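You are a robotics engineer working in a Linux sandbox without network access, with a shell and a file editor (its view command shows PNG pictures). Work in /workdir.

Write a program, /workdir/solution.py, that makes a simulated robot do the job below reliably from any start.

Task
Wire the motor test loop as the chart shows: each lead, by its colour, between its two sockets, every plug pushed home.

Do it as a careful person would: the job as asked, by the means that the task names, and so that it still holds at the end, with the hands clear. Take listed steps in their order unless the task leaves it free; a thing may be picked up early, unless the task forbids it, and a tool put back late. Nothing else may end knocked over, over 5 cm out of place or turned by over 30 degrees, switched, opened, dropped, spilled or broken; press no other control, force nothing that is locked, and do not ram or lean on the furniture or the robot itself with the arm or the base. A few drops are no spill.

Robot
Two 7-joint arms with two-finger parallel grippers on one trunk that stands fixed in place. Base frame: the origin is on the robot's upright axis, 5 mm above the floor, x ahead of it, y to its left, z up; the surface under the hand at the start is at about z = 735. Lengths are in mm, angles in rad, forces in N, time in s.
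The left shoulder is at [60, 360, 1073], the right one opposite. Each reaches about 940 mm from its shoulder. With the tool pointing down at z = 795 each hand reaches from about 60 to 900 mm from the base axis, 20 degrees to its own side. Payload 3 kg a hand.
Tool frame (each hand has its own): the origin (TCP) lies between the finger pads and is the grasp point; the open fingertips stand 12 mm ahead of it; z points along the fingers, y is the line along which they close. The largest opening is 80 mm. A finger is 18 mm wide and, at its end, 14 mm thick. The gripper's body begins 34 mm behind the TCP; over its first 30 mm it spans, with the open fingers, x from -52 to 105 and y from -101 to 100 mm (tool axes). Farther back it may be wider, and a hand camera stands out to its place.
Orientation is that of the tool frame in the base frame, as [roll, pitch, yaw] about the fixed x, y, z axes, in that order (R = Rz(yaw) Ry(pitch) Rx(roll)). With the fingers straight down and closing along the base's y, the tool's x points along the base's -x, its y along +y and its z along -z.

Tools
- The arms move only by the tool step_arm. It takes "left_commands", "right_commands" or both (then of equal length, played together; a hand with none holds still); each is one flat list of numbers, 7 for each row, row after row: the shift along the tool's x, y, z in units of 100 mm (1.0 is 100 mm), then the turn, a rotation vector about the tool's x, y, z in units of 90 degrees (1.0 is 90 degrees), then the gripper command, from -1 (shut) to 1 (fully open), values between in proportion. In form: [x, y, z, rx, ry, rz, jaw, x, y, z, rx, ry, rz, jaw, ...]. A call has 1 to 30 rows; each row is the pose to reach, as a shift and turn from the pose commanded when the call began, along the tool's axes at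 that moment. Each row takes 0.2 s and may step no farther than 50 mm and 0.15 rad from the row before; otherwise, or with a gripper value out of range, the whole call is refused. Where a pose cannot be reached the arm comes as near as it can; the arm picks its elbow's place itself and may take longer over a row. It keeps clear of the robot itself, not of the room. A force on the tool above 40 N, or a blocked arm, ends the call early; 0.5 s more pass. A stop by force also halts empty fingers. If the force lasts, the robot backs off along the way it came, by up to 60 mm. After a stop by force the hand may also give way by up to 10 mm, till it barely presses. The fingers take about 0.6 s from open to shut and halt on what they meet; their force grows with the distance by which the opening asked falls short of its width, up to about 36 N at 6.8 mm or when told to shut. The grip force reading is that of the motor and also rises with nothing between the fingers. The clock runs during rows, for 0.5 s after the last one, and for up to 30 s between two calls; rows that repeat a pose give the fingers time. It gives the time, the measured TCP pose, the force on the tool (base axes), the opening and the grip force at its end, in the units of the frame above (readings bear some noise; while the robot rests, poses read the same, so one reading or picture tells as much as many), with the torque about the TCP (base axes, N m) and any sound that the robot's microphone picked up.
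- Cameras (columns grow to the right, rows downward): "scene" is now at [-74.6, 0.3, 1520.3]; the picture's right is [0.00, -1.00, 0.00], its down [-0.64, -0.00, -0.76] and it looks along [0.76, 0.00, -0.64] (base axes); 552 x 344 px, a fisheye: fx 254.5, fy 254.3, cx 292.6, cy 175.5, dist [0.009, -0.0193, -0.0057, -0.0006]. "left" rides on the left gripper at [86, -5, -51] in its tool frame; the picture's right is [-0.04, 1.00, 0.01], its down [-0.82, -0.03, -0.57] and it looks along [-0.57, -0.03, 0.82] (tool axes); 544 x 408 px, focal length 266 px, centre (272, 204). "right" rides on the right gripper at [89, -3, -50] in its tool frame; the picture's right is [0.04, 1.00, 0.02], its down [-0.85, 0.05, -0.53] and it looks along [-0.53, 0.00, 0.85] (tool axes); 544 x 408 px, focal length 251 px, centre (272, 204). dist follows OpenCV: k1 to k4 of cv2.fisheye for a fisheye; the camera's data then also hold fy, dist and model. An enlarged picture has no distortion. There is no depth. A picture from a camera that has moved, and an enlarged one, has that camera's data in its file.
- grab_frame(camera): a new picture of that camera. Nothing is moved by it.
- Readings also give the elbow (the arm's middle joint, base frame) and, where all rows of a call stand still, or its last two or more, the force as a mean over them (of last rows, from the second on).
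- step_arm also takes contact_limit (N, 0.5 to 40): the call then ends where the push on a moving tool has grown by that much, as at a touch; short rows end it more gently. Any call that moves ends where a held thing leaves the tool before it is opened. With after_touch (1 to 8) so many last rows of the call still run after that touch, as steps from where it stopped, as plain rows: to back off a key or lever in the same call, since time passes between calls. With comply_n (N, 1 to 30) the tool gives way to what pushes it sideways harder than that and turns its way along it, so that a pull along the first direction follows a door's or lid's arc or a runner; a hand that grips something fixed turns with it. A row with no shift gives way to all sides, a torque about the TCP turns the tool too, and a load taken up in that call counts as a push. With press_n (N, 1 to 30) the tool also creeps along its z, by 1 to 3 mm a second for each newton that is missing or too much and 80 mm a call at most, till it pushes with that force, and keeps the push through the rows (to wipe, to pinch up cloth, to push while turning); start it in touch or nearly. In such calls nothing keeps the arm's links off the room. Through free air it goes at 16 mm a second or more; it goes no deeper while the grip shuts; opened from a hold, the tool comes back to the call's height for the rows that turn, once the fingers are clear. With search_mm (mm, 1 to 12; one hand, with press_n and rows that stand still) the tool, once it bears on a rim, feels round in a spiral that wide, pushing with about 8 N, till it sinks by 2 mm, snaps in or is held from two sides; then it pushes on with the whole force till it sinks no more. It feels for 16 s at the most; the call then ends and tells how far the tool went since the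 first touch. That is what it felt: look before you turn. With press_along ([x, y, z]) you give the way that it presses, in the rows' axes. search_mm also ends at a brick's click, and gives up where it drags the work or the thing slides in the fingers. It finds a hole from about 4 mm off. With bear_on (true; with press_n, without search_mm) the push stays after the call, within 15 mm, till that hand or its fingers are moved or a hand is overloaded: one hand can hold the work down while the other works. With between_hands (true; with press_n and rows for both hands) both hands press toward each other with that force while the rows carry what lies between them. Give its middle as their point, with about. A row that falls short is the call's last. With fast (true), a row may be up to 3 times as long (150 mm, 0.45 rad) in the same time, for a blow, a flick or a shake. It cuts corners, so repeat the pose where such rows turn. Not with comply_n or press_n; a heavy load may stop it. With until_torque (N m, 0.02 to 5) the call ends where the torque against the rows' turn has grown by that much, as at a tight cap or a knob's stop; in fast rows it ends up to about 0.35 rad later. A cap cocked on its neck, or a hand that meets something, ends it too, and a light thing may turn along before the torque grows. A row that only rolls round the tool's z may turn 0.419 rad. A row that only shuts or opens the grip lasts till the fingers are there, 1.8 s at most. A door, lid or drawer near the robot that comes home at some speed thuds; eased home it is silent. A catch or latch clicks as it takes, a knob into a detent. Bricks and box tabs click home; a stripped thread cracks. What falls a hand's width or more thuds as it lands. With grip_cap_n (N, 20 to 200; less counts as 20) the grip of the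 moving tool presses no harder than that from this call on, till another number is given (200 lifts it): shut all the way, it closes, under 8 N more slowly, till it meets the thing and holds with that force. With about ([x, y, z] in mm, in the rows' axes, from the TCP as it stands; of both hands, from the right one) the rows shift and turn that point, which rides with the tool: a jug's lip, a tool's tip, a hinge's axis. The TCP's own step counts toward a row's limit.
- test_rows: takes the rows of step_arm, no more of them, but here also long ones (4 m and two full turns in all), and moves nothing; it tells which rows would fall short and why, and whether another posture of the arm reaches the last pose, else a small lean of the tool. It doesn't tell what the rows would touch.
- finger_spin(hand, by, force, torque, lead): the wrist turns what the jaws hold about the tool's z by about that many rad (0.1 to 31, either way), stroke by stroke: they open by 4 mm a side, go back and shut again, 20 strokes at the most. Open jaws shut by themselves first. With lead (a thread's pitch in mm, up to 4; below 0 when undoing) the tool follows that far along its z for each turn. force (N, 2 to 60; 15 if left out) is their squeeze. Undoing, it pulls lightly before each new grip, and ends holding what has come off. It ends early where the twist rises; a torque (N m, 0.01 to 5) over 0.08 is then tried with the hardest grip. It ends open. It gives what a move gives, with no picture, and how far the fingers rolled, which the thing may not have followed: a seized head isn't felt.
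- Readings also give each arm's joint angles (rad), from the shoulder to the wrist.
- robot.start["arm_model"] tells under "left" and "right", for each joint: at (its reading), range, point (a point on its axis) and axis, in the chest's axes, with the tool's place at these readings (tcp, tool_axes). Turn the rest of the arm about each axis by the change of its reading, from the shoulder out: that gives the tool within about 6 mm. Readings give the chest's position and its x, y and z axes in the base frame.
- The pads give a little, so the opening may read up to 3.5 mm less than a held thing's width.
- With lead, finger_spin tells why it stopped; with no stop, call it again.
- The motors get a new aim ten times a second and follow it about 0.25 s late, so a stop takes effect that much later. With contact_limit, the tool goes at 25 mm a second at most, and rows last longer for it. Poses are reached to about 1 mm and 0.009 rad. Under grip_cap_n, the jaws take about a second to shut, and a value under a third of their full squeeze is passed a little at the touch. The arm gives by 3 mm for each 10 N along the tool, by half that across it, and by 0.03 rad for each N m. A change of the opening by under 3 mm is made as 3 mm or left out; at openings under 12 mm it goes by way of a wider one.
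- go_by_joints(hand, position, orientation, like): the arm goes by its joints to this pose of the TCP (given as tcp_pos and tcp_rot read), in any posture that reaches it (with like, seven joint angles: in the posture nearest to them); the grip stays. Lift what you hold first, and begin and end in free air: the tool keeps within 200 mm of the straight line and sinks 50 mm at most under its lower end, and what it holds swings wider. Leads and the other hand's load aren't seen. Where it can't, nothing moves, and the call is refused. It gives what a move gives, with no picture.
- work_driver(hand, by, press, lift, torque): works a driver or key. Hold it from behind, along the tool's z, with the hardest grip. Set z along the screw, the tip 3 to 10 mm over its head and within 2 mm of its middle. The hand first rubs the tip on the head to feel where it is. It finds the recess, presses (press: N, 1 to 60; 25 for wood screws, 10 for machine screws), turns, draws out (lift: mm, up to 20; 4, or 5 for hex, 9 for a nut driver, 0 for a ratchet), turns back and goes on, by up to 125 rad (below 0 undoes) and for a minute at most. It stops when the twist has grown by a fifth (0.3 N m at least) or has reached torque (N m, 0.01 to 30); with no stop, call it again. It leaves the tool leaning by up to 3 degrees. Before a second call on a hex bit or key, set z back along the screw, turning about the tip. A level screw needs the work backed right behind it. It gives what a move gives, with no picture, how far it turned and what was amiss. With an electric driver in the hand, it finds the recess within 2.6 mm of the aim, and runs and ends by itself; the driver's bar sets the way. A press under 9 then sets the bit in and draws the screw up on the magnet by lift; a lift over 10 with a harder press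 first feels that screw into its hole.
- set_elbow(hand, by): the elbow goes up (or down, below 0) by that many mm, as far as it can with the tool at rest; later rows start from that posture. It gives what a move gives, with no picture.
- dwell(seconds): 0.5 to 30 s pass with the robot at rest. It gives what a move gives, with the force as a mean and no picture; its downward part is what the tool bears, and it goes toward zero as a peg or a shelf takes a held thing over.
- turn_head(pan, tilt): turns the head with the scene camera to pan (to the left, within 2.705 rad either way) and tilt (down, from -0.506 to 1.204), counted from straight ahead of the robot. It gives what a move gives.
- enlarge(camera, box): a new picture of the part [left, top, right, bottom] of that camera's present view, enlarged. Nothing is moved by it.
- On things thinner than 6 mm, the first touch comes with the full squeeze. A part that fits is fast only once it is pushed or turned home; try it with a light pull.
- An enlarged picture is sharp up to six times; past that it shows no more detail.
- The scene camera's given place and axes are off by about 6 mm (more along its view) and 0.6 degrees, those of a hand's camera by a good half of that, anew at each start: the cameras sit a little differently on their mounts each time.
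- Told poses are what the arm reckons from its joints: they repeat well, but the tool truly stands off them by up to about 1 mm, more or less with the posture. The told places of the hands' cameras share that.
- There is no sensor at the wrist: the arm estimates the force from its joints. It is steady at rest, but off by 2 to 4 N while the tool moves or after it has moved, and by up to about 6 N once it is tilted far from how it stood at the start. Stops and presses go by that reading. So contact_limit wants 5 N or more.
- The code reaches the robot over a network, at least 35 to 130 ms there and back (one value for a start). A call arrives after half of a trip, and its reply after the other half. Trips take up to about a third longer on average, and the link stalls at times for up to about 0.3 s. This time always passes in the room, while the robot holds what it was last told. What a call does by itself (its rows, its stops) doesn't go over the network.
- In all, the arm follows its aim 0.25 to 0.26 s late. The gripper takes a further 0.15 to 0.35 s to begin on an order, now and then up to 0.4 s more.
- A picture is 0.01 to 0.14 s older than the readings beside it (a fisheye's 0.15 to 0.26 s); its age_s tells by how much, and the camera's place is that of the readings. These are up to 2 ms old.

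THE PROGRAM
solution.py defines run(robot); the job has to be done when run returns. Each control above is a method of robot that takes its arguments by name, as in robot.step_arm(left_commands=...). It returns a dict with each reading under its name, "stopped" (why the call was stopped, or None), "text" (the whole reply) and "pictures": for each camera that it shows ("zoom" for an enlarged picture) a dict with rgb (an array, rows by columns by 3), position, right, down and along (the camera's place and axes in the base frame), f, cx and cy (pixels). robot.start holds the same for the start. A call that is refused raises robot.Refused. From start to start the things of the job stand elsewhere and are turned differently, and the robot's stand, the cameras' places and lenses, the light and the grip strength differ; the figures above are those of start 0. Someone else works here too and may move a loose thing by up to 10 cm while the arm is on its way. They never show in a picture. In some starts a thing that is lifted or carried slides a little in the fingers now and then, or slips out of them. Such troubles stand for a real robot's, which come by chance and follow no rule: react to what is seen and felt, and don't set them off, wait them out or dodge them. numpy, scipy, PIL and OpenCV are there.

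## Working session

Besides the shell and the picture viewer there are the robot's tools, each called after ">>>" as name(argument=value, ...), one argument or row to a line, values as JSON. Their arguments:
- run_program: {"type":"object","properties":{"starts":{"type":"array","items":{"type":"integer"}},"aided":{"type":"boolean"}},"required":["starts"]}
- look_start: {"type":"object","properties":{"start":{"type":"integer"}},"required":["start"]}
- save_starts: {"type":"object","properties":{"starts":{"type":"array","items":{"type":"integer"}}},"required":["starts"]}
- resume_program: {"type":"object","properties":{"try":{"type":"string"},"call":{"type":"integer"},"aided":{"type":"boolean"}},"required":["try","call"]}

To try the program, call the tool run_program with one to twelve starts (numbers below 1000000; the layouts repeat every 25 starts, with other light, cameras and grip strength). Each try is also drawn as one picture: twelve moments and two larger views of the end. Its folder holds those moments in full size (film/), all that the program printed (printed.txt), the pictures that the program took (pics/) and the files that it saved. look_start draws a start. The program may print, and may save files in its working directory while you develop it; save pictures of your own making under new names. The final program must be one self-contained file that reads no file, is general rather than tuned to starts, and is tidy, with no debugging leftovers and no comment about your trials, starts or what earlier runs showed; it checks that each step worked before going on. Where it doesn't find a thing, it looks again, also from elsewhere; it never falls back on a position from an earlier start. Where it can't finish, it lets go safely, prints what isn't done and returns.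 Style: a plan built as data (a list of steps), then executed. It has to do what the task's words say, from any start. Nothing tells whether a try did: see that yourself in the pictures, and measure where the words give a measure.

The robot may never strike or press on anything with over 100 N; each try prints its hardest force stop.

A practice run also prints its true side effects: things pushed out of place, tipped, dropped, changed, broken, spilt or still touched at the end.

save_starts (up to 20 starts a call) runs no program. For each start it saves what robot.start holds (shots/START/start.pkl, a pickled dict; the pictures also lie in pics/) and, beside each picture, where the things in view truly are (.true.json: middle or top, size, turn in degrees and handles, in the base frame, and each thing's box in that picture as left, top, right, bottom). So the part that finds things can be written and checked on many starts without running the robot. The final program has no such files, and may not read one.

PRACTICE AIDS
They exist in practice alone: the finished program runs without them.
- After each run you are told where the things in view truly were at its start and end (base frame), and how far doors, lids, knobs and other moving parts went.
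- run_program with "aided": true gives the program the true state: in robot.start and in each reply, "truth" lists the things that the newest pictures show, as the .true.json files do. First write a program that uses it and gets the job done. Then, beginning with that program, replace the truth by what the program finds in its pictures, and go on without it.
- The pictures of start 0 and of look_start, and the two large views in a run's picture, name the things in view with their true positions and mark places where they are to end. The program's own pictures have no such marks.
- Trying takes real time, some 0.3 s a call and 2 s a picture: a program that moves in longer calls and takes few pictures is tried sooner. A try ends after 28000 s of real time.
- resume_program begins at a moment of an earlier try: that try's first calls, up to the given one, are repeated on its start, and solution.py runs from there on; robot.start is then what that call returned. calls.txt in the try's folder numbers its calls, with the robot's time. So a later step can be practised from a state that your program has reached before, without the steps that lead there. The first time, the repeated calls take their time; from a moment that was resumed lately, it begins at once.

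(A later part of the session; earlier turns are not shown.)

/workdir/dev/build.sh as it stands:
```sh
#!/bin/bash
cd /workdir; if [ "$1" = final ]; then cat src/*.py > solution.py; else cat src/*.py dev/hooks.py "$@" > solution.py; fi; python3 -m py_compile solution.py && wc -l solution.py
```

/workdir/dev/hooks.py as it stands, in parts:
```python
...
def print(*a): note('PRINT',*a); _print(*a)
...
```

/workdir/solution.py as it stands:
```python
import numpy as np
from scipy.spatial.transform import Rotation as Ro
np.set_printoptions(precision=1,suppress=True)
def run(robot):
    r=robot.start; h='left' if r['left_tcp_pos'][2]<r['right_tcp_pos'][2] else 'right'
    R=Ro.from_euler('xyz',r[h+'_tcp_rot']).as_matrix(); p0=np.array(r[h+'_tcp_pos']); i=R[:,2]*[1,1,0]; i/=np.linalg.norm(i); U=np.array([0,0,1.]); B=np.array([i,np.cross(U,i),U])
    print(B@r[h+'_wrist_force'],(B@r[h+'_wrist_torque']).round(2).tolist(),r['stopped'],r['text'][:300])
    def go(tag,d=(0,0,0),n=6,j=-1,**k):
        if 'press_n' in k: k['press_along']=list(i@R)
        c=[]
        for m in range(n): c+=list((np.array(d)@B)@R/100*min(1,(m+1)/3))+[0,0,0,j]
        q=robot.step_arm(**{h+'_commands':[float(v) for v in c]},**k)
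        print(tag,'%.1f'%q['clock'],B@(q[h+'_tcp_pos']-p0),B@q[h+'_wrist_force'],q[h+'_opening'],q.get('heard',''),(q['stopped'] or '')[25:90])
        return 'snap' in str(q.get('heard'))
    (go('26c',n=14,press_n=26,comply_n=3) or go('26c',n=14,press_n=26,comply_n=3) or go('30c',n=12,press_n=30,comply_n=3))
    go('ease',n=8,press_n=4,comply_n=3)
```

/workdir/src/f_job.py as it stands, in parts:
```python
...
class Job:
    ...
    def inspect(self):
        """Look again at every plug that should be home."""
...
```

```bash
cd /workdir && awk '$1>=174 && $1<=290' runs/022_start8/trace.txt | cut -c1-260; sed -n 192,206p runs/022_start8/calls.txt; cat dev/p.py; python3 dev/p.py 3 540 022_start8 63 64 65
```

```text
174  306    seat p59 6 True 1.0 [[-153, -258, 6, 79], [-10, -108, 31, 91]]
181  316 == p62 green R at [-160, -255] lead -15 hand -15 tilt 30 op 22 front 19 cost 1.5/1.5 -> socket 9
181  316    saw [([-152, -257], -15, 0.69)] [[-153, -258, 6, 79], [-10, -108, 31, 91]]
184  320    do p63 green R at [-161, -256] lead -13 hand -13 tilt 30 op 22 front 19 cost 0.0/0.0 -> socket 9
190  330    took rise -0.0 op 9.0 grip 39
203  362    insert p65 False nose -0.5 [[-14.7, -0.4, -0.7], [-10.6, 0.5, 4.0], [-10.6, 0.6, 3.9], [-9.8, 0.8, 1.4], [-9.7, 0.8, 1.6], [-9.7, 0.7, 1.8]]
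204  364   reply 6 (right hand): the force on the tool passed its limit at 47 N (the readings are from after the {} [0.2, -0.7, -4.1] 9.0
204  364 PRINT green lead: the right arm did not get there (stopped in row 6 (right hand): the force on the tool passed its limit at 47 N (the readings are from after the stop); the commanded pose is now the measured one); trying again
206  366   reply 1 (right hand): the force on the tool changed by as much as was asked; the commanded pose now l {} [-0.6, 0.0, -2.0] 9.0
207  366   reply 1 (right hand): the force on the tool changed by as much as was asked; the commanded pose now l {} [-1.7, 0.2, 1.3] 9.0
218  378 == p68 green R at [-57, -288] lead -1 hand -181 tilt 0 op 15 front 64 cost 0.1/4.5 -> lay [-160, -317] -40
218  378    saw [] [[-20, -283, 29, 96], [-10, -108, 31, 90]]
221  382    do p69 green R at [-62, -279] lead 3 hand -177 tilt 0 op 15 front 69 cost 0.1/4.8 -> lay [-160, -317] -40
227  392    took rise 0.2 op 0.0 grip 27
227  392 PRINT green lead: the fingers do not hold it (they are 0.0 mm apart); trying again
238  403 == p72 green R at [-57, -288] lead -3 hand -183 tilt -15 op 15 front 64 cost 1.2/5.7 -> lay [-160, -317] -40
238  403    saw [] [[-20, -283, 29, 96], [-10, -108, 31, 90]]
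241  408    do p73 green R at [-83, -282] lead 6 hand -174 tilt -15 op 15 front 90 cost 0.8/5.5 -> lay [-160, -317] -40
247  418    took rise 0.0 op 2.5 grip 38
262  445 == p76 green R at [-184, -302] lead -37 hand -37 tilt 30 op 22 front 19 cost 0.0/0.0 -> socket 9
262  445    saw [([-178, -307], -37, 0.74)] [[-178, -309, 5, 84], [-10, -108, 31, 90]]
265  448    do p77 green R at [-186, -304] lead -34 hand -34 tilt 30 op 22 front 19 cost 0.0/0.0 -> socket 9
271  458    took rise -0.0 op 9.2 grip 39
281  477    insert p79 True nose 0.0 [[-14.4, 0.6, -0.1], [-8.5, 0.4, 1.6], [-4.4, 0.2, -0.2]]
283  483    push True [[4.1, 0.5, -1.2], [4.0, 0.4, -1.4]]
287  488    seat p80 9 True 1.0 [[-10, -283, 31, 90], [-10, -108, 31, 90]]
192 336.3 s step_arm
193 336.5 s enlarge
194 336.7 s enlarge
195 337.9 s step_arm
196 339.4 s step_arm
197 340.6 s step_arm
198 342.4 s step_arm
199 353.5 s step_arm
200 355.7 s step_arm
201 358.0 s step_arm
202 360.3 s step_arm
203 362.5 s step_arm
204 364.2 s step_arm
205 364.3 s test_rows
206 365.5 s step_arm
exec(open('/workdir/dev/dv.py').read())
# p.py cols width run k k mK ... run2 k ...
a=sys.argv[1:];cols=int(a.pop(0));w=int(a.pop(0));ims=[];names=[]
for x in a:
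    if 'start' in x: r=x;L=load(r); continue
    if x[0]=='m': im=cv2.imread('/workdir/runs/%s/map%03d.png'%(r,int(x[1:])))
    elif x[0]=='o':
        b,V,m,_=survey_of(L,int(x[1:])); P=b.world(np.dstack([*np.meshgrid(np.arange(40,-330,-1.),np.arange(500,-420,-1.),indexing='ij'),np.full((370,920),3.5)]))
        im=np.zeros(P.shape,np.uint8)
        for v in V[::-1]: k=v.shows(P); im[k]=v.resample(P)[k][:,::-1]
    else: im=cv2.imread(L[int(x)]['file'])
    ims.append(im);names.append(x)
montage(ims,'/workdir/dev/v.png',cols,names,w)
```

View /workdir/dev/v.png

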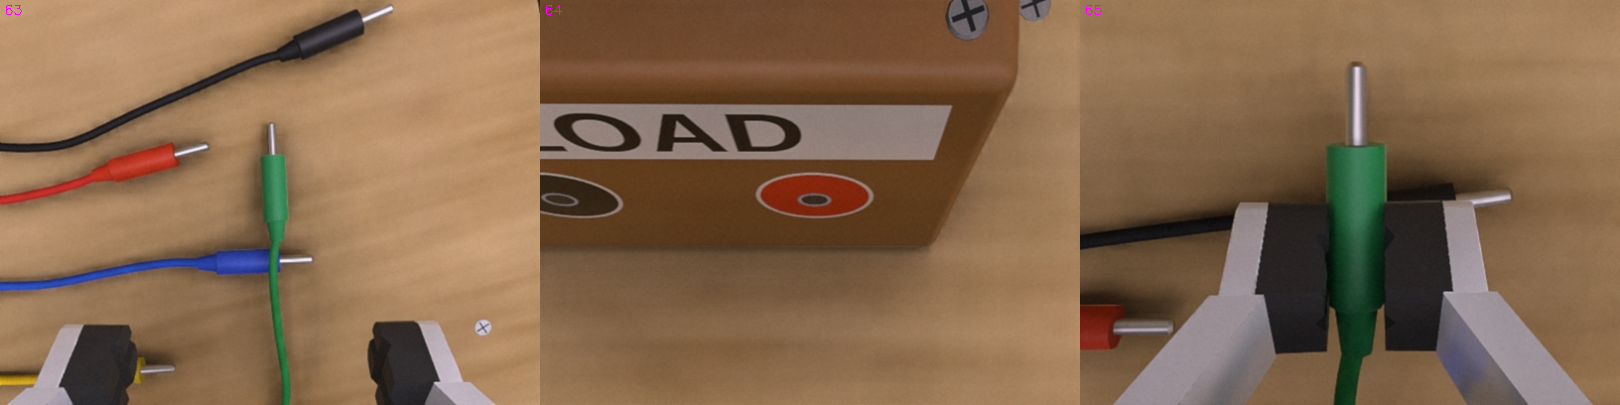

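```bash
cd /workdir && python3 - <<'E'
s=open('solution.py').read()
i=s.index("    (go('26c'")
s=s[:i]+"""    (go('14c',n=14,press_n=14,comply_n=2) or go('14c',n=14,press_n=14,comply_n=2) or go('26c',n=14,press_n=26,comply_n=2) or go('26c',n=14,press_n=26,comply_n=2))
    go('ease',n=8,press_n=4,comply_n=2)
"""
s=s.replace("q[h+'_opening'],q.get","np.degrees(B@(Ro.from_euler('xyz',q[h+'_tcp_rot'])*Ro.from_matrix(R).inv()).as_rotvec()),(B@q[h+'_wrist_torque']).round(2).tolist(),q[h+'_opening'],q.get").replace(",r['text'][:300]","")
open('solution.py','w').write(s)
E
```

```text
(no output)
```

>>> resume_program(
  try="022_start8",
  call=199,
)

```text
start 8: the program ran to its end; ended at 376 s after 5 calls; force stops 0; side effects: tl green lead a is still touched; picture: runs/028_start8/film.png
truly, at the start (base frame, mm): red test lead middle [665.0, 18.0, 737.0]; red plug middle [655.0, 255.0, 739.0], turned -172.0 degrees; red plug middle [660.0, -224.0, 739.0], turned -1.0 degrees; yellow test lead middle [558.0, 53.0, 736.0]; yellow plug middle [542.0, 281.0, 739.0], turned -40.0 degrees; yellow plug middle [579.0, -183.0, 739.0], turned 167.0 degrees; green test lead middle [755.0, 106.0, 736.0]; green plug middle [789.0, 328.0, 739.0], turned -20.0 degrees; green plug middle [770.0, -124.0, 739.0], turned 178.0 degrees; blue test lead middle [639.0, -12.0, 736.0]; blue plug middle [597.0, 212.0, 739.0], turned -142.0 degrees; blue plug middle [607.0, -250.0, 739.0], turned -13.0 degrees; black test lead middle [693.0, -68.0, 736.0]; black plug middle [692.0, 174.0, 739.0], turned -180.0 degrees; black plug middle [687.0, -307.0, 739.0], turned -179.0 degrees; orange fuse link middle [760.0, 415.0, 747.0], turned -129.0 degrees
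truly, at the end (base frame, mm): red test lead middle [665.0, 18.0, 737.0]; red plug middle [655.0, 255.0, 739.0], turned -172.0 degrees; yellow test lead middle [558.0, 53.0, 736.0]; yellow plug middle [543.0, 281.0, 739.0], turned -40.0 degrees; green test lead middle [664.0, -187.0, 750.0]; green plug middle [773.0, -295.0, 768.0], turned 110.0 degrees; green plug middle [783.0, -120.0, 766.0], turned -91.0 degrees; blue test lead middle [641.0, -13.0, 736.0]; blue plug middle [600.0, 213.0, 739.0], turned -147.0 degrees; black test lead middle [693.0, -68.0, 736.0]; black plug middle [692.0, 174.0, 739.0], turned 174.0 degrees; black plug middle [687.0, -307.0, 739.0], turned 172.0 degrees; brown spares box lid flap middle [686.0, -600.0, 736.0], turned to 0.0 degrees (shut 90.0, open 0.0); black dimmer knob middle [672.0, 508.0, 743.0], turned -59.0 degrees; brown spares box right lid wing middle [785.0, -690.0, 736.0], turned to 0.0 degrees (shut 90.0, open 0.0); brown spares box lid middle [685.0, -691.0, 736.0], turned to 0.0 degrees (shut 90.0, open 0.0)
truly, parts that move: brown spares box lid flap turns from 90 (shut) to 0 (open) degrees: 0 at the start, 0 to 0 on the way, 0 at the end; brown spares box right lid wing turns from 90 (shut) to 0 (open) degrees: 0 at the start, 0 to 0 on the way, 0 at the end; brown spares box lid turns from 90 (shut) to 0 (open) degrees: 0 at the start, 0 to 0 on the way, 0 at the end
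[-2.8 -0.4 -0.4] [-0.01, -0.06, 0.29] stopped in row 3 (right hand): it sank and bears again, or is held from two sides; the commanded pose is now the measured one
14c 363.6 [0.3 0.1 0. ] [-15.8  -0.7   1.5] [-0.   0.1 -0. ] [-0.02, -0.18, 0.23] 9.0  
14c 367.1 [0.3 0.1 0. ] [-12.4  -0.7   1. ] [-0.   0.1 -0. ] [-0.04, -0.16, 0.24] 9.0  
26c 370.6 [ 0.5  0.2 -0.1] [-23.5  -0.   -0.1] [-0.   0.4 -0. ] [-0.01, -0.15, 0.24] 9.0  
26c 374.0 [ 0.5  0.4 -0.2] [-27.2   0.1   1. ] [-0.   0.4 -0. ] [-0.01, -0.16, 0.23] 9.0  
ease 376.3 [ 0.5  0.4 -0.4] [-1.7 -0.5 -3.4] [0.1 0.2 0. ] [-0.03, -0.04, 0.25] 9.0
```

```bash
cd /workdir && cat > solution.py <<'E'
import numpy as np
from scipy.spatial.transform import Rotation as Ro
np.set_printoptions(precision=1,suppress=True)
def run(robot):
    r=robot.start; h='left' if r['left_tcp_pos'][2]<r['right_tcp_pos'][2] else 'right'
    R0=Ro.from_euler('xyz',r[h+'_tcp_rot']).as_matrix(); p0=np.array(r[h+'_tcp_pos']); i=R0[:,2]*[1,1,0]; i/=np.linalg.norm(i); U=np.array([0,0,1.]); B=np.array([i,np.cross(U,i),U])
    S={'R':R0}
    def go(tag,d=(0,0,0),a=0,n=6,j=-1,ramp=3,**k):
        R=S['R']
        if 'press_n' in k: k['press_along']=list(i@R)
        c=[]
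        for m in range(n):
            f=min(1,(m+1)/ramp); c+=list((np.array(d)@B)@R/100*f)+list(-B[1]@R*a/90*f)+[j]
        q=robot.step_arm(**{h+'_commands':[float(v) for v in c]},**k); S['R']=Ro.from_euler('xyz',q[h+'_tcp_rot']).as_matrix()
        print(tag,'%.1f'%q['clock'],B@(q[h+'_tcp_pos']-p0),B@q[h+'_wrist_force'],np.degrees(B@Ro.from_matrix(S['R']@R0.T).as_rotvec()),(B@q[h+'_wrist_torque']).round(2).tolist(),q[h+'_opening'],q.get('heard',''),(q['stopped'] or '')[25:90])
        return 'snap' in str(q.get('heard'))
    for _ in range(4): go('rot',(0,0,-1.7),3,n=8,ramp=4,press_n=10,comply_n=2)
    go('26c',n=14,press_n=26,comply_n=2)
    go('ease',n=8,press_n=4,comply_n=2)
E
```

```text
(no output)
```

>>> resume_program(
  try="022_start8",
  call=199,
)

```text
start 8: the program ran to its end; ended at 375 s after 6 calls; force stops 0; side effects: tl green lead a is still touched; picture: runs/029_start8/film.png
truly, at the start (base frame, mm): red test lead middle [665.0, 18.0, 737.0]; red plug middle [655.0, 255.0, 739.0], turned -172.0 degrees; red plug middle [660.0, -224.0, 739.0], turned -1.0 degrees; yellow test lead middle [558.0, 53.0, 736.0]; yellow plug middle [542.0, 281.0, 739.0], turned -40.0 degrees; yellow plug middle [579.0, -183.0, 739.0], turned 167.0 degrees; green test lead middle [755.0, 106.0, 736.0]; green plug middle [789.0, 328.0, 739.0], turned -20.0 degrees; green plug middle [770.0, -124.0, 739.0], turned 178.0 degrees; blue test lead middle [639.0, -12.0, 736.0]; blue plug middle [597.0, 212.0, 739.0], turned -142.0 degrees; blue plug middle [607.0, -250.0, 739.0], turned -13.0 degrees; black test lead middle [693.0, -68.0, 736.0]; black plug middle [692.0, 174.0, 739.0], turned -180.0 degrees; black plug middle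 [687.0, -307.0, 739.0], turned -179.0 degrees; orange fuse link middle [760.0, 415.0, 747.0], turned -129.0 degrees
truly, at the end (base frame, mm): red test lead middle [665.0, 18.0, 737.0]; red plug middle [655.0, 255.0, 739.0], turned -172.0 degrees; yellow test lead middle [558.0, 53.0, 736.0]; yellow plug middle [543.0, 281.0, 739.0], turned -40.0 degrees; green test lead middle [666.0, -187.0, 747.0]; green plug middle [780.0, -295.0, 765.0], turned 79.0 degrees; green plug middle [783.0, -120.0, 766.0], turned -91.0 degrees; blue test lead middle [641.0, -13.0, 736.0]; blue plug middle [600.0, 213.0, 739.0], turned -147.0 degrees; black test lead middle [693.0, -68.0, 736.0]; black plug middle [692.0, 174.0, 739.0], turned 174.0 degrees; brown spares box lid flap middle [686.0, -600.0, 736.0], turned to 0.0 degrees (shut 90.0, open 0.0); black dimmer knob middle [672.0, 508.0, 743.0], turned -59.0 degrees; brown spares box lid middle [685.0, -691.0, 736.0], turned to 0.0 degrees (shut 90.0, open 0.0); cream outlet module middle [712.0, 598.0, 751.0], turned -91.0 degrees; orange fuse link middle [760.0, 415.0, 747.0], turned -129.0 degrees
truly, parts that move: brown spares box lid flap turns from 90 (shut) to 0 (open) degrees: 0 at the start, 0 to 0 on the way, 0 at the end; brown spares box right lid wing turns from 90 (shut) to 0 (open) degrees: 0 at the start, 0 to 0 on the way, 0 at the end; brown spares box lid turns from 90 (shut) to 0 (open) degrees: 0 at the start, 0 to 0 on the way, 0 at the end
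rot 362.4 [ 1.4  0.1 -1.6] [-9.  -1.3 -0.1] [ 0.  -2.9 -0.1] [0.06, -0.13, 0.23] 9.0  
rot 364.7 [ 2.9 -0.2 -2.8] [-9.2 -1.5  1.1] [ 0.5 -5.8  0. ] [0.02, -0.0, 0.16] 9.0  
rot 366.9 [ 3.2  0.3 -4.2] [-9.4 -1.5 -2.2] [ 0.1 -8.4 -0.3] [0.07, 0.16, 0.31] 9.0  
rot 369.2 [ 2.9  0.2 -4.7] [-8.9 -1.   0.1] [  0.4 -11.1   0. ] [0.13, 0.27, 0.26] 9.0  
26c 372.6 [ 6.7 -0.2 -4.2] [-26.7  -1.2   1. ] [  0.5 -11.5  -0. ] [0.2, 0.24, 0.27] 9.0 snap 
ease 374.9 [ 6.6 -0.2 -4.3] [-1.9 -2.  -1. ] [  0.7 -12.1  -0.1] [0.2, 0.17, 0.29] 9.0
```

```bash
cd /workdir && grep -n -B7 -A2 "passed its limit" runs/022_start6/trace.txt runs/022_start10/trace.txt | grep -v "PRINT.*did not get" | sed 's/^runs.022_//; s/trace.txt//' | cut -c1-230; grep -c pop runs/*/trace.txt | grep -v ":0"
```

```text
start6/-61-324  582    do p76 red L at [-81, 113] lead -20 hand 160 tilt 0 op 15 front 87 cost 0.4/4.0 -> lay [-74, 144] 0
start6/-62-330  592    took rise -0.3 op 2.7 grip 24
start6/-63-331  594   reply 3 (left hand): the force on the tool changed by as much as was asked; the commanded pose now li {} [2.8, 0.4, -3.3] 2.7
start6/-64-338  604 PRINT red lead: it is caught on something; trying again
start6/-65-345  609 == p79 red L at [-65, 123] lead -16 hand 164 tilt 0 op 15 front 74 cost 0.2/3.7 -> lay [-74, 144] 0
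start6/-66-345  609    saw [([-98, 42], 16, 0.88)] [[-97, 42, 5, 88], [-15, 108, 31, 91]]
start6/-67-348  614    do p80 red L at [-50, 98] lead -19 hand 161 tilt -15 op 15 front 52 cost 1.2/4.6 -> lay [-62, 132] 0
start6/:68:350  618   reply 2 (left hand): the force on the tool passed its limit at 87 N (the readings are from after the  {} [-2.4, -0.4, 1.8] 14.8
start6/-70-357  623 == p83 red L at [-52, 120] lead -15 hand 165 tilt -15 op 15 front 60 cost 0.4/3.9 -> lay [-74, 144] 0
start6/-71-357  623    saw [([-98, 41], 16, 0.89)] [[-97, 42, 5, 88], [-16, 108, 31, 92]]
start6/-72-360  628    do p84 red L at [-71, 110] lead -22 hand 158 tilt -15 op 15 front 76 cost 2.2/5.8 -> lay [-74, 144] 0
start6/-73-366  637    took rise -0.3 op 0.0 grip 18
start6/-74-366  637 PRINT red lead: the fingers do not hold it (they are 0.0 mm apart); trying again
start6/-75-377  648 == p87 red L at [-52, 120] lead -15 hand 165 tilt -15 op 15 front 60 cost 0.4/3.9 -> lay [-74, 144] 0
start6/-76-377  648    saw [([-97, 42], 16, 0.88)] [[-97, 42, 5, 88], [-16, 108, 31, 92]]
start6/-77-380  652    do p88 red L at [-51, 100] lead -24 hand -24 tilt 30 op 15 front 53 cost 2.4/5.9 -> lay [-62, 132] 0
start6/:78:383  661   reply 2 (left hand): the force on the tool passed its limit at 58 N (the readings are from after the  {} [-0.3, 0.0, 3.3] 14.8
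start6/-80-390  668 == p91 red L at [-52, 120] lead -15 hand 165 tilt -15 op 15 front 60 cost 0.4/3.8 -> lay [-74, 144] 0
start6/-81-390  668    saw [([-97, 42], 16, 0.89)] [[-97, 42, 5, 88], [-16, 108, 31, 92]]
--
start6/-209-907 1504 PRINT yellow lead: seen from close by, it cannot be taken there; trying again
start6/-210-914 1509 == p195 yellow L at [-248, 31] lead 41 hand 41 tilt 30 op 22 front 19 cost 2.4/2.4 -> socket 2
start6/-211-914 1509    saw [([-242, 36], 41, 0.75)] [[-243, 39, 7, 76]]
start6/-212-916 1514 PRINT yellow lead: seen from close by, it cannot be taken there; trying again
start6/-213-923 1520 == p199 blue R at [-50, -245] lead 1 hand -179 tilt -15 op 15 front 58 cost 1.2/5.2 -> lay [-74, -216] 0
start6/-214-923 1520    saw [] [[-10, -22, 31, 90]]
start6/-215-926 1524    do p200 blue R at [-49, -231] lead 3 hand -177 tilt -15 op 15 front 56 cost 2.0/5.9 -> lay [-74, -216] 0
start6/:216:928 1527   reply 2 (right hand): the force on the tool passed its limit at 54 N (the readings are from after the {} [-0.1, 0.8, 4.7] 15.2
start6/-218-935 1532 == p203 yellow L at [-265, -2] lead 58 hand 58 tilt 0 op 15 front 59 cost 0.0/3.6 -> lay [-237, 92] 80
start6/-219-935 1532    saw [([-242, 37], 41, 0.73)] [[-243, 39, 7, 76]]
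--
start10/-169-797 1388    took rise 0.3 op 1.8 grip 45
start10/-170-798 1393   reply 9 (left hand): the force on the tool changed by as much as was asked; the commanded pose now li {} [3.6, -3.9, -0.2] 1.8
start10/-171-805 1404 PRINT red lead: it is caught on something; trying again
start10/-172-812 1410 == p200 red L at [-138, 298] lead 138 hand 138 tilt 0 op 15 front 85 cost 0.4/3.8 -> lay [-242, 379] 120
start10/-173-812 1410    saw [([-185, 269], 112, 0.89), ([-179, 252], -80, 0.59)] [[-184, 271, 5, 90]]
start10/-174-815 1413    do p201 red L at [-137, 299] lead 138 hand 138 tilt 0 op 15 front 86 cost 0.4/3.8 -> lay [-242, 379] 120
start10/-175-821 1423    took rise -0.1 op 1.8 grip 45
start10/:176:831 1441   reply 3 (left hand): the force on the tool passed its limit at 60 N (the readings are from after the  {'heard': 'thud'} [-1.4, 0.9, 3.0] 75.4
start10/-177-838 1445 == p204 red L at [-80, 218] lead 92 hand 47 tilt 30 op 38 front 164 cost 3.2/6.9 -> lay [-218, 355] 120
start10/-178-838 1445    saw [] [[-91, 264, 28, 83]]
runs/013_start0/trace.txt:2
runs/017_start4/trace.txt:1
```

```bash
cd /workdir && awk '$1>=350 && $1<=392' runs/022_start8/trace.txt | cut -c1-260; awk '$1<=168' runs/022_start8/trace.txt | cut -c1-220;  sed -n 820,833p runs/022_start10/calls.txt
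```

```text
350  609    seat p94 0 True 1.8 [[-10, 22, 31, 90], [-10, 282, 31, 91]]
357  614 == p97 red L at [-141, 255] lead 99 hand 99 tilt 30 op 22 front 19 cost 0.2/0.5 -> socket 3 top [-103, 260] land [-195, 380] 52
357  614    saw [([-130, -211], -86, 0.92), ([-143, 263], 99, 0.91)] [[-144, 265, 4, 90], [-131, -213, 4, 90]]
360  619    do p98 red L at [-142, 257] lead 99 hand 99 tilt 30 op 22 front 19 cost 0.4/0.7 -> socket 3 top [-103, 260] land [-195, 380] 52
366  630    took rise -0.3 op 9.0 grip 39
367  636   reply 7 (left hand): the held thing left the tool; the commanded pose is now the measured one {'heard': 'thud'} [-0.1, -0.5, -0.3] 0.0
367  636 PRINT red lead: the fingers do not hold it (they are 0.0 mm apart); trying again
379  653 == p101 red L at [-154, 285] lead 66 hand 66 tilt 30 op 22 front 19 cost 0.0/0.3 -> socket 3 top [-103, 280] land [-155, 370] 42
379  653    saw [([-128, -166], -85, 0.93), ([-150, 293], 65, 0.88)] [[-151, 295, 5, 85], [-129, -169, 4, 90]]
382  658    do p102 red L at [-155, 287] lead 64 hand 64 tilt 30 op 22 front 19 cost 0.0/0.3 -> socket 3 top [-103, 280] land [-155, 370] 42
388  668    took rise -0.3 op 9.0 grip 39
 11   14 [('red', [1, 3]), ('yellow', [2, 7]), ('green', [6, 9]), ('blue', [5, 8]), ('black', [0, 4])]
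101  156 sockets [794.5 -12.5 733.1] -0.9 head [ 2.   2.7 10.9] [-0.6 -0.2 -0.4] [array([-2.4, -0.2,  2.2]), array([ 1.6,  0.8, -2.6])] true table [733.0, 733.0]
109  168    touch 1.7 op 15.1
117  183    touch 1.8 op 15.1
124  189 == p51 green L at [-64, 206] lead 43 hand 198 tilt 0 op 25 front 158 cost 1.7/6.7 -> lay [-162, 379] 60
124  189    saw [([-21, -109], -88, 0.91), ([-10, 338], 65, 0.85)] [[-11, 340, 4, 90], [-23, -112, 4, 90]]
127  194    do p52 green L at [-61, 209] lead 42 hand 197 tilt 0 op 25 front 154 cost 1.7/6.7 -> lay [-162, 379] 60
133  204    took rise -0.2 op 2.0 grip 39
148  234 == p55 green R at [-48, 13] lead -34 hand -14 tilt 44 op 28 front 19 cost 1.2/2.0 -> socket 6 top [-93, 10] land [-165, -310] -37
148  234    saw [([-41, 9], -33, 0.87), ([-205, 390], 67, 0.8)] [[-204, 393, 4, 90], [-41, 7, 4, 90]]
151  240    do p56 green R at [-48, 13] lead -36 hand -16 tilt 44 op 28 front 19 cost 1.2/2.0 -> socket 6 top [-93, 10] land [-165, -310] -37
157  251    took rise 0.1 op 9.2 grip 40
168  297    insert p58 True nose -0.7 [[-4.4, 0.2, -0.4]]
820 1422.7 s step_arm
821 1428.8 s step_arm
822 1429.6 s step_arm
823 1431.4 s step_arm
824 1433.6 s step_arm
825 1434.8 s step_arm
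826 1436.0 s step_arm
827 1437.3 s step_arm
828 1438.9 s step_arm
829 1440.1 s step_arm
830 1441.2 s step_arm
831 1442.5 s step_arm
832 1443.9 s step_arm
833 1444.7 s go_by_joints
```

```bash
cd /workdir && cat > solution.py <<'E'
import numpy as np
from scipy.spatial.transform import Rotation as Ro
np.set_printoptions(precision=1,suppress=True)
def run(robot):
    r=robot.start; h='left'
    R=Ro.from_euler('xyz',r[h+'_tcp_rot']).as_matrix()
    def go(up,op,n):
        c=[]
        for m in range(n): c+=list(np.array([0,0,up])@R/100*(m+1)/n)+[0,0,0,op/40-1]
        q=robot.step_arm(**{h+'_commands':[float(v) for v in c]})
        print(q[h+'_tcp_pos'],q[h+'_wrist_force'],q.get('heard'))
        robot.grab_frame(camera=h)
    robot.grab_frame(camera=h)
    go(0,20,1);go(12,20,3);go(0,75,1);go(33,75,5);go(90,75,3)
E
```

```text
(no output)
```

>>> resume_program(
  try="022_start10",
  call=824,
)

```text
start 10: the program ran to its end; ended at 1441 s after 11 calls; force stops 0; side effects: tl red lead is still touched; picture: runs/030_start10/film.png
truly, at the start (base frame, mm): red test lead middle [680.0, 160.0, 746.0]; red plug middle [567.0, 356.0, 749.0], turned -156.0 degrees; red plug middle [636.0, -50.0, 749.0], turned 139.0 degrees; yellow test lead middle [572.0, -30.0, 747.0]; yellow plug middle [596.0, 209.0, 749.0], turned 153.0 degrees; yellow plug middle [523.0, -260.0, 749.0], turned -35.0 degrees; green test lead middle [722.0, 151.0, 747.0]; green plug middle [640.0, 354.0, 749.0], turned -137.0 degrees; green plug middle [753.0, -59.0, 749.0], turned 30.0 degrees; blue test lead middle [549.0, -29.0, 746.0]; blue plug middle [536.0, 204.0, 749.0], turned -2.0 degrees; blue plug middle [596.0, -259.0, 749.0], turned -166.0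 degrees; black test lead middle [755.0, -24.0, 746.0]; black plug middle [765.0, 219.0, 749.0], turned 177.0 degrees; black plug middle [725.0, -261.0, 749.0], turned -21.0 degrees; orange fuse link middle [662.0, 464.0, 757.0], turned -63.0 degrees
truly, at the end (base frame, mm): red test lead middle [605.0, 246.0, 833.0]; red plug middle [762.0, 136.0, 777.0], turned 87.0 degrees; red plug middle [583.0, 272.0, 788.0], turned 98.0 degrees; yellow test lead middle [669.0, 27.0, 771.0]; yellow plug middle [767.0, 183.0, 777.0], turned -92.0 degrees; yellow plug middle [774.0, -124.0, 777.0], turned -93.0 degrees; green test lead middle [676.0, -209.0, 758.0]; green plug middle [773.0, -78.0, 777.0], turned 90.0 degrees; green plug middle [777.0, -254.0, 777.0], turned 91.0 degrees; blue test lead middle [654.0, -99.0, 755.0]; blue plug middle [771.0, 6.0, 777.0], turned -87.0 degrees; blue plug middle [776.0, -207.0, 777.0], turned -90.0 degrees; black test lead middle [663.0, 207.0, 788.0]; black plug middle [764.0, 312.0, 777.0], turned -88.0 degrees; black plug middle [770.0, 53.0, 777.0], turned 93.0 degrees; orange fuse link middle [662.0, 464.0, 757.0], turned -63.0 degrees
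truly, parts that move: brown spares box lid flap turns from 90 (shut) to 0 (open) degrees: 0 at the start, 0 to 0 on the way, 0 at the end
[568.8, 338.3, 757.4] [-0.9, -0.9, 1.1] None
[569.1, 338.2, 769.7] [-0.7, -2.3, -0.6] None
[569.2, 338.1, 769.7] [-0.5, -2.4, -0.6] None
[568.8, 338.1, 803.1] [0.6, -1.9, 0.4] None
[569.7, 338.1, 892.1] [1.2, -1.6, -1.9] None
```

```bash
cd /workdir && cat dev/mont.py; ls runs/030_start10/pics | head -20; python3 - <<'E'
import cv2,glob,numpy as np
f=sorted(glob.glob('/workdir/runs/030_start10/pics/*left.png'))[-6:]
im=[cv2.imread(x) for x in f]
cv2.imwrite('/workdir/dev/v.png',np.vstack([np.hstack(im[:3]),np.hstack(im[3:])]))
E
```

```text
import pickle,numpy as np,cv2
def L(s): return pickle.load(open(f'/workdir/shots/{s}/start.pkl','rb'))
for k in range(3):
    ims=[]
    for s in range(k*9,min(25,k*9+9)):
        im=L(s)['pictures']['scene']['rgb'][70:270,130:460]
        im=cv2.resize(im,None,fx=2,fy=2,interpolation=cv2.INTER_CUBIC).copy()
        cv2.putText(im,str(s),(5,25),0,1,(255,255,0),2)
        ims.append(im)
    while len(ims)<9: ims.append(ims[0]*0)
    m=np.vstack([np.hstack(ims[i*3:i*3+3]) for i in range(3)])
    cv2.imwrite(f'dev/scene{k}.png',m[...,::-1])
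886_left.json
886_left.png
888_left.json
888_left.png
890_left.json
890_left.png
892_left.json
892_left.png
894_left.json
894_left.png
896_left.json
896_left.png
```

View /workdir/dev/v.png

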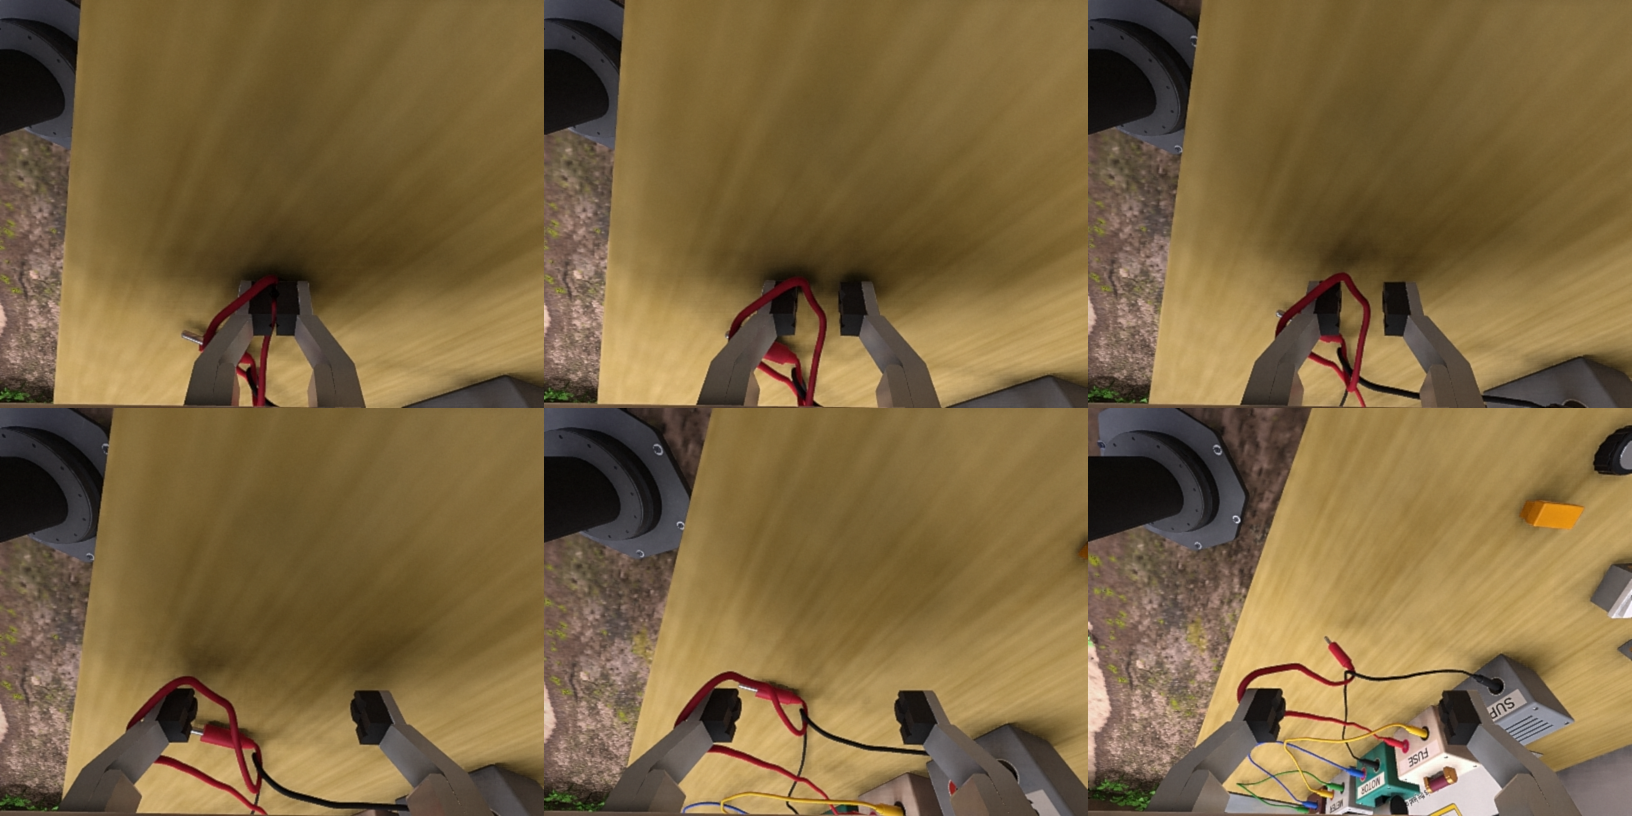

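```bash
cd /workdir && cat dev/ed.py && cp -r src dev/src_v2 && python3 - <<'E'
exec(open('/workdir/dev/ed.py').read())
import inspect
print(inspect.signature(edit))
E
```

```text
def edit(f,*pairs):
    p='/workdir/'+f; s=open(p).read()
    for a,b in zip(pairs[::2],pairs[1::2]):
        if isinstance(a,tuple):
            i=s.index(a[0]); j=s.index(a[1],i) if a[1] else len(s); s=s[:i]+b+s[j:]
        else:
            assert s.count(a)==1,(s.count(a),a); s=s.replace(a,b)
    open(p,'w').write(s)
(f, *pairs)
```

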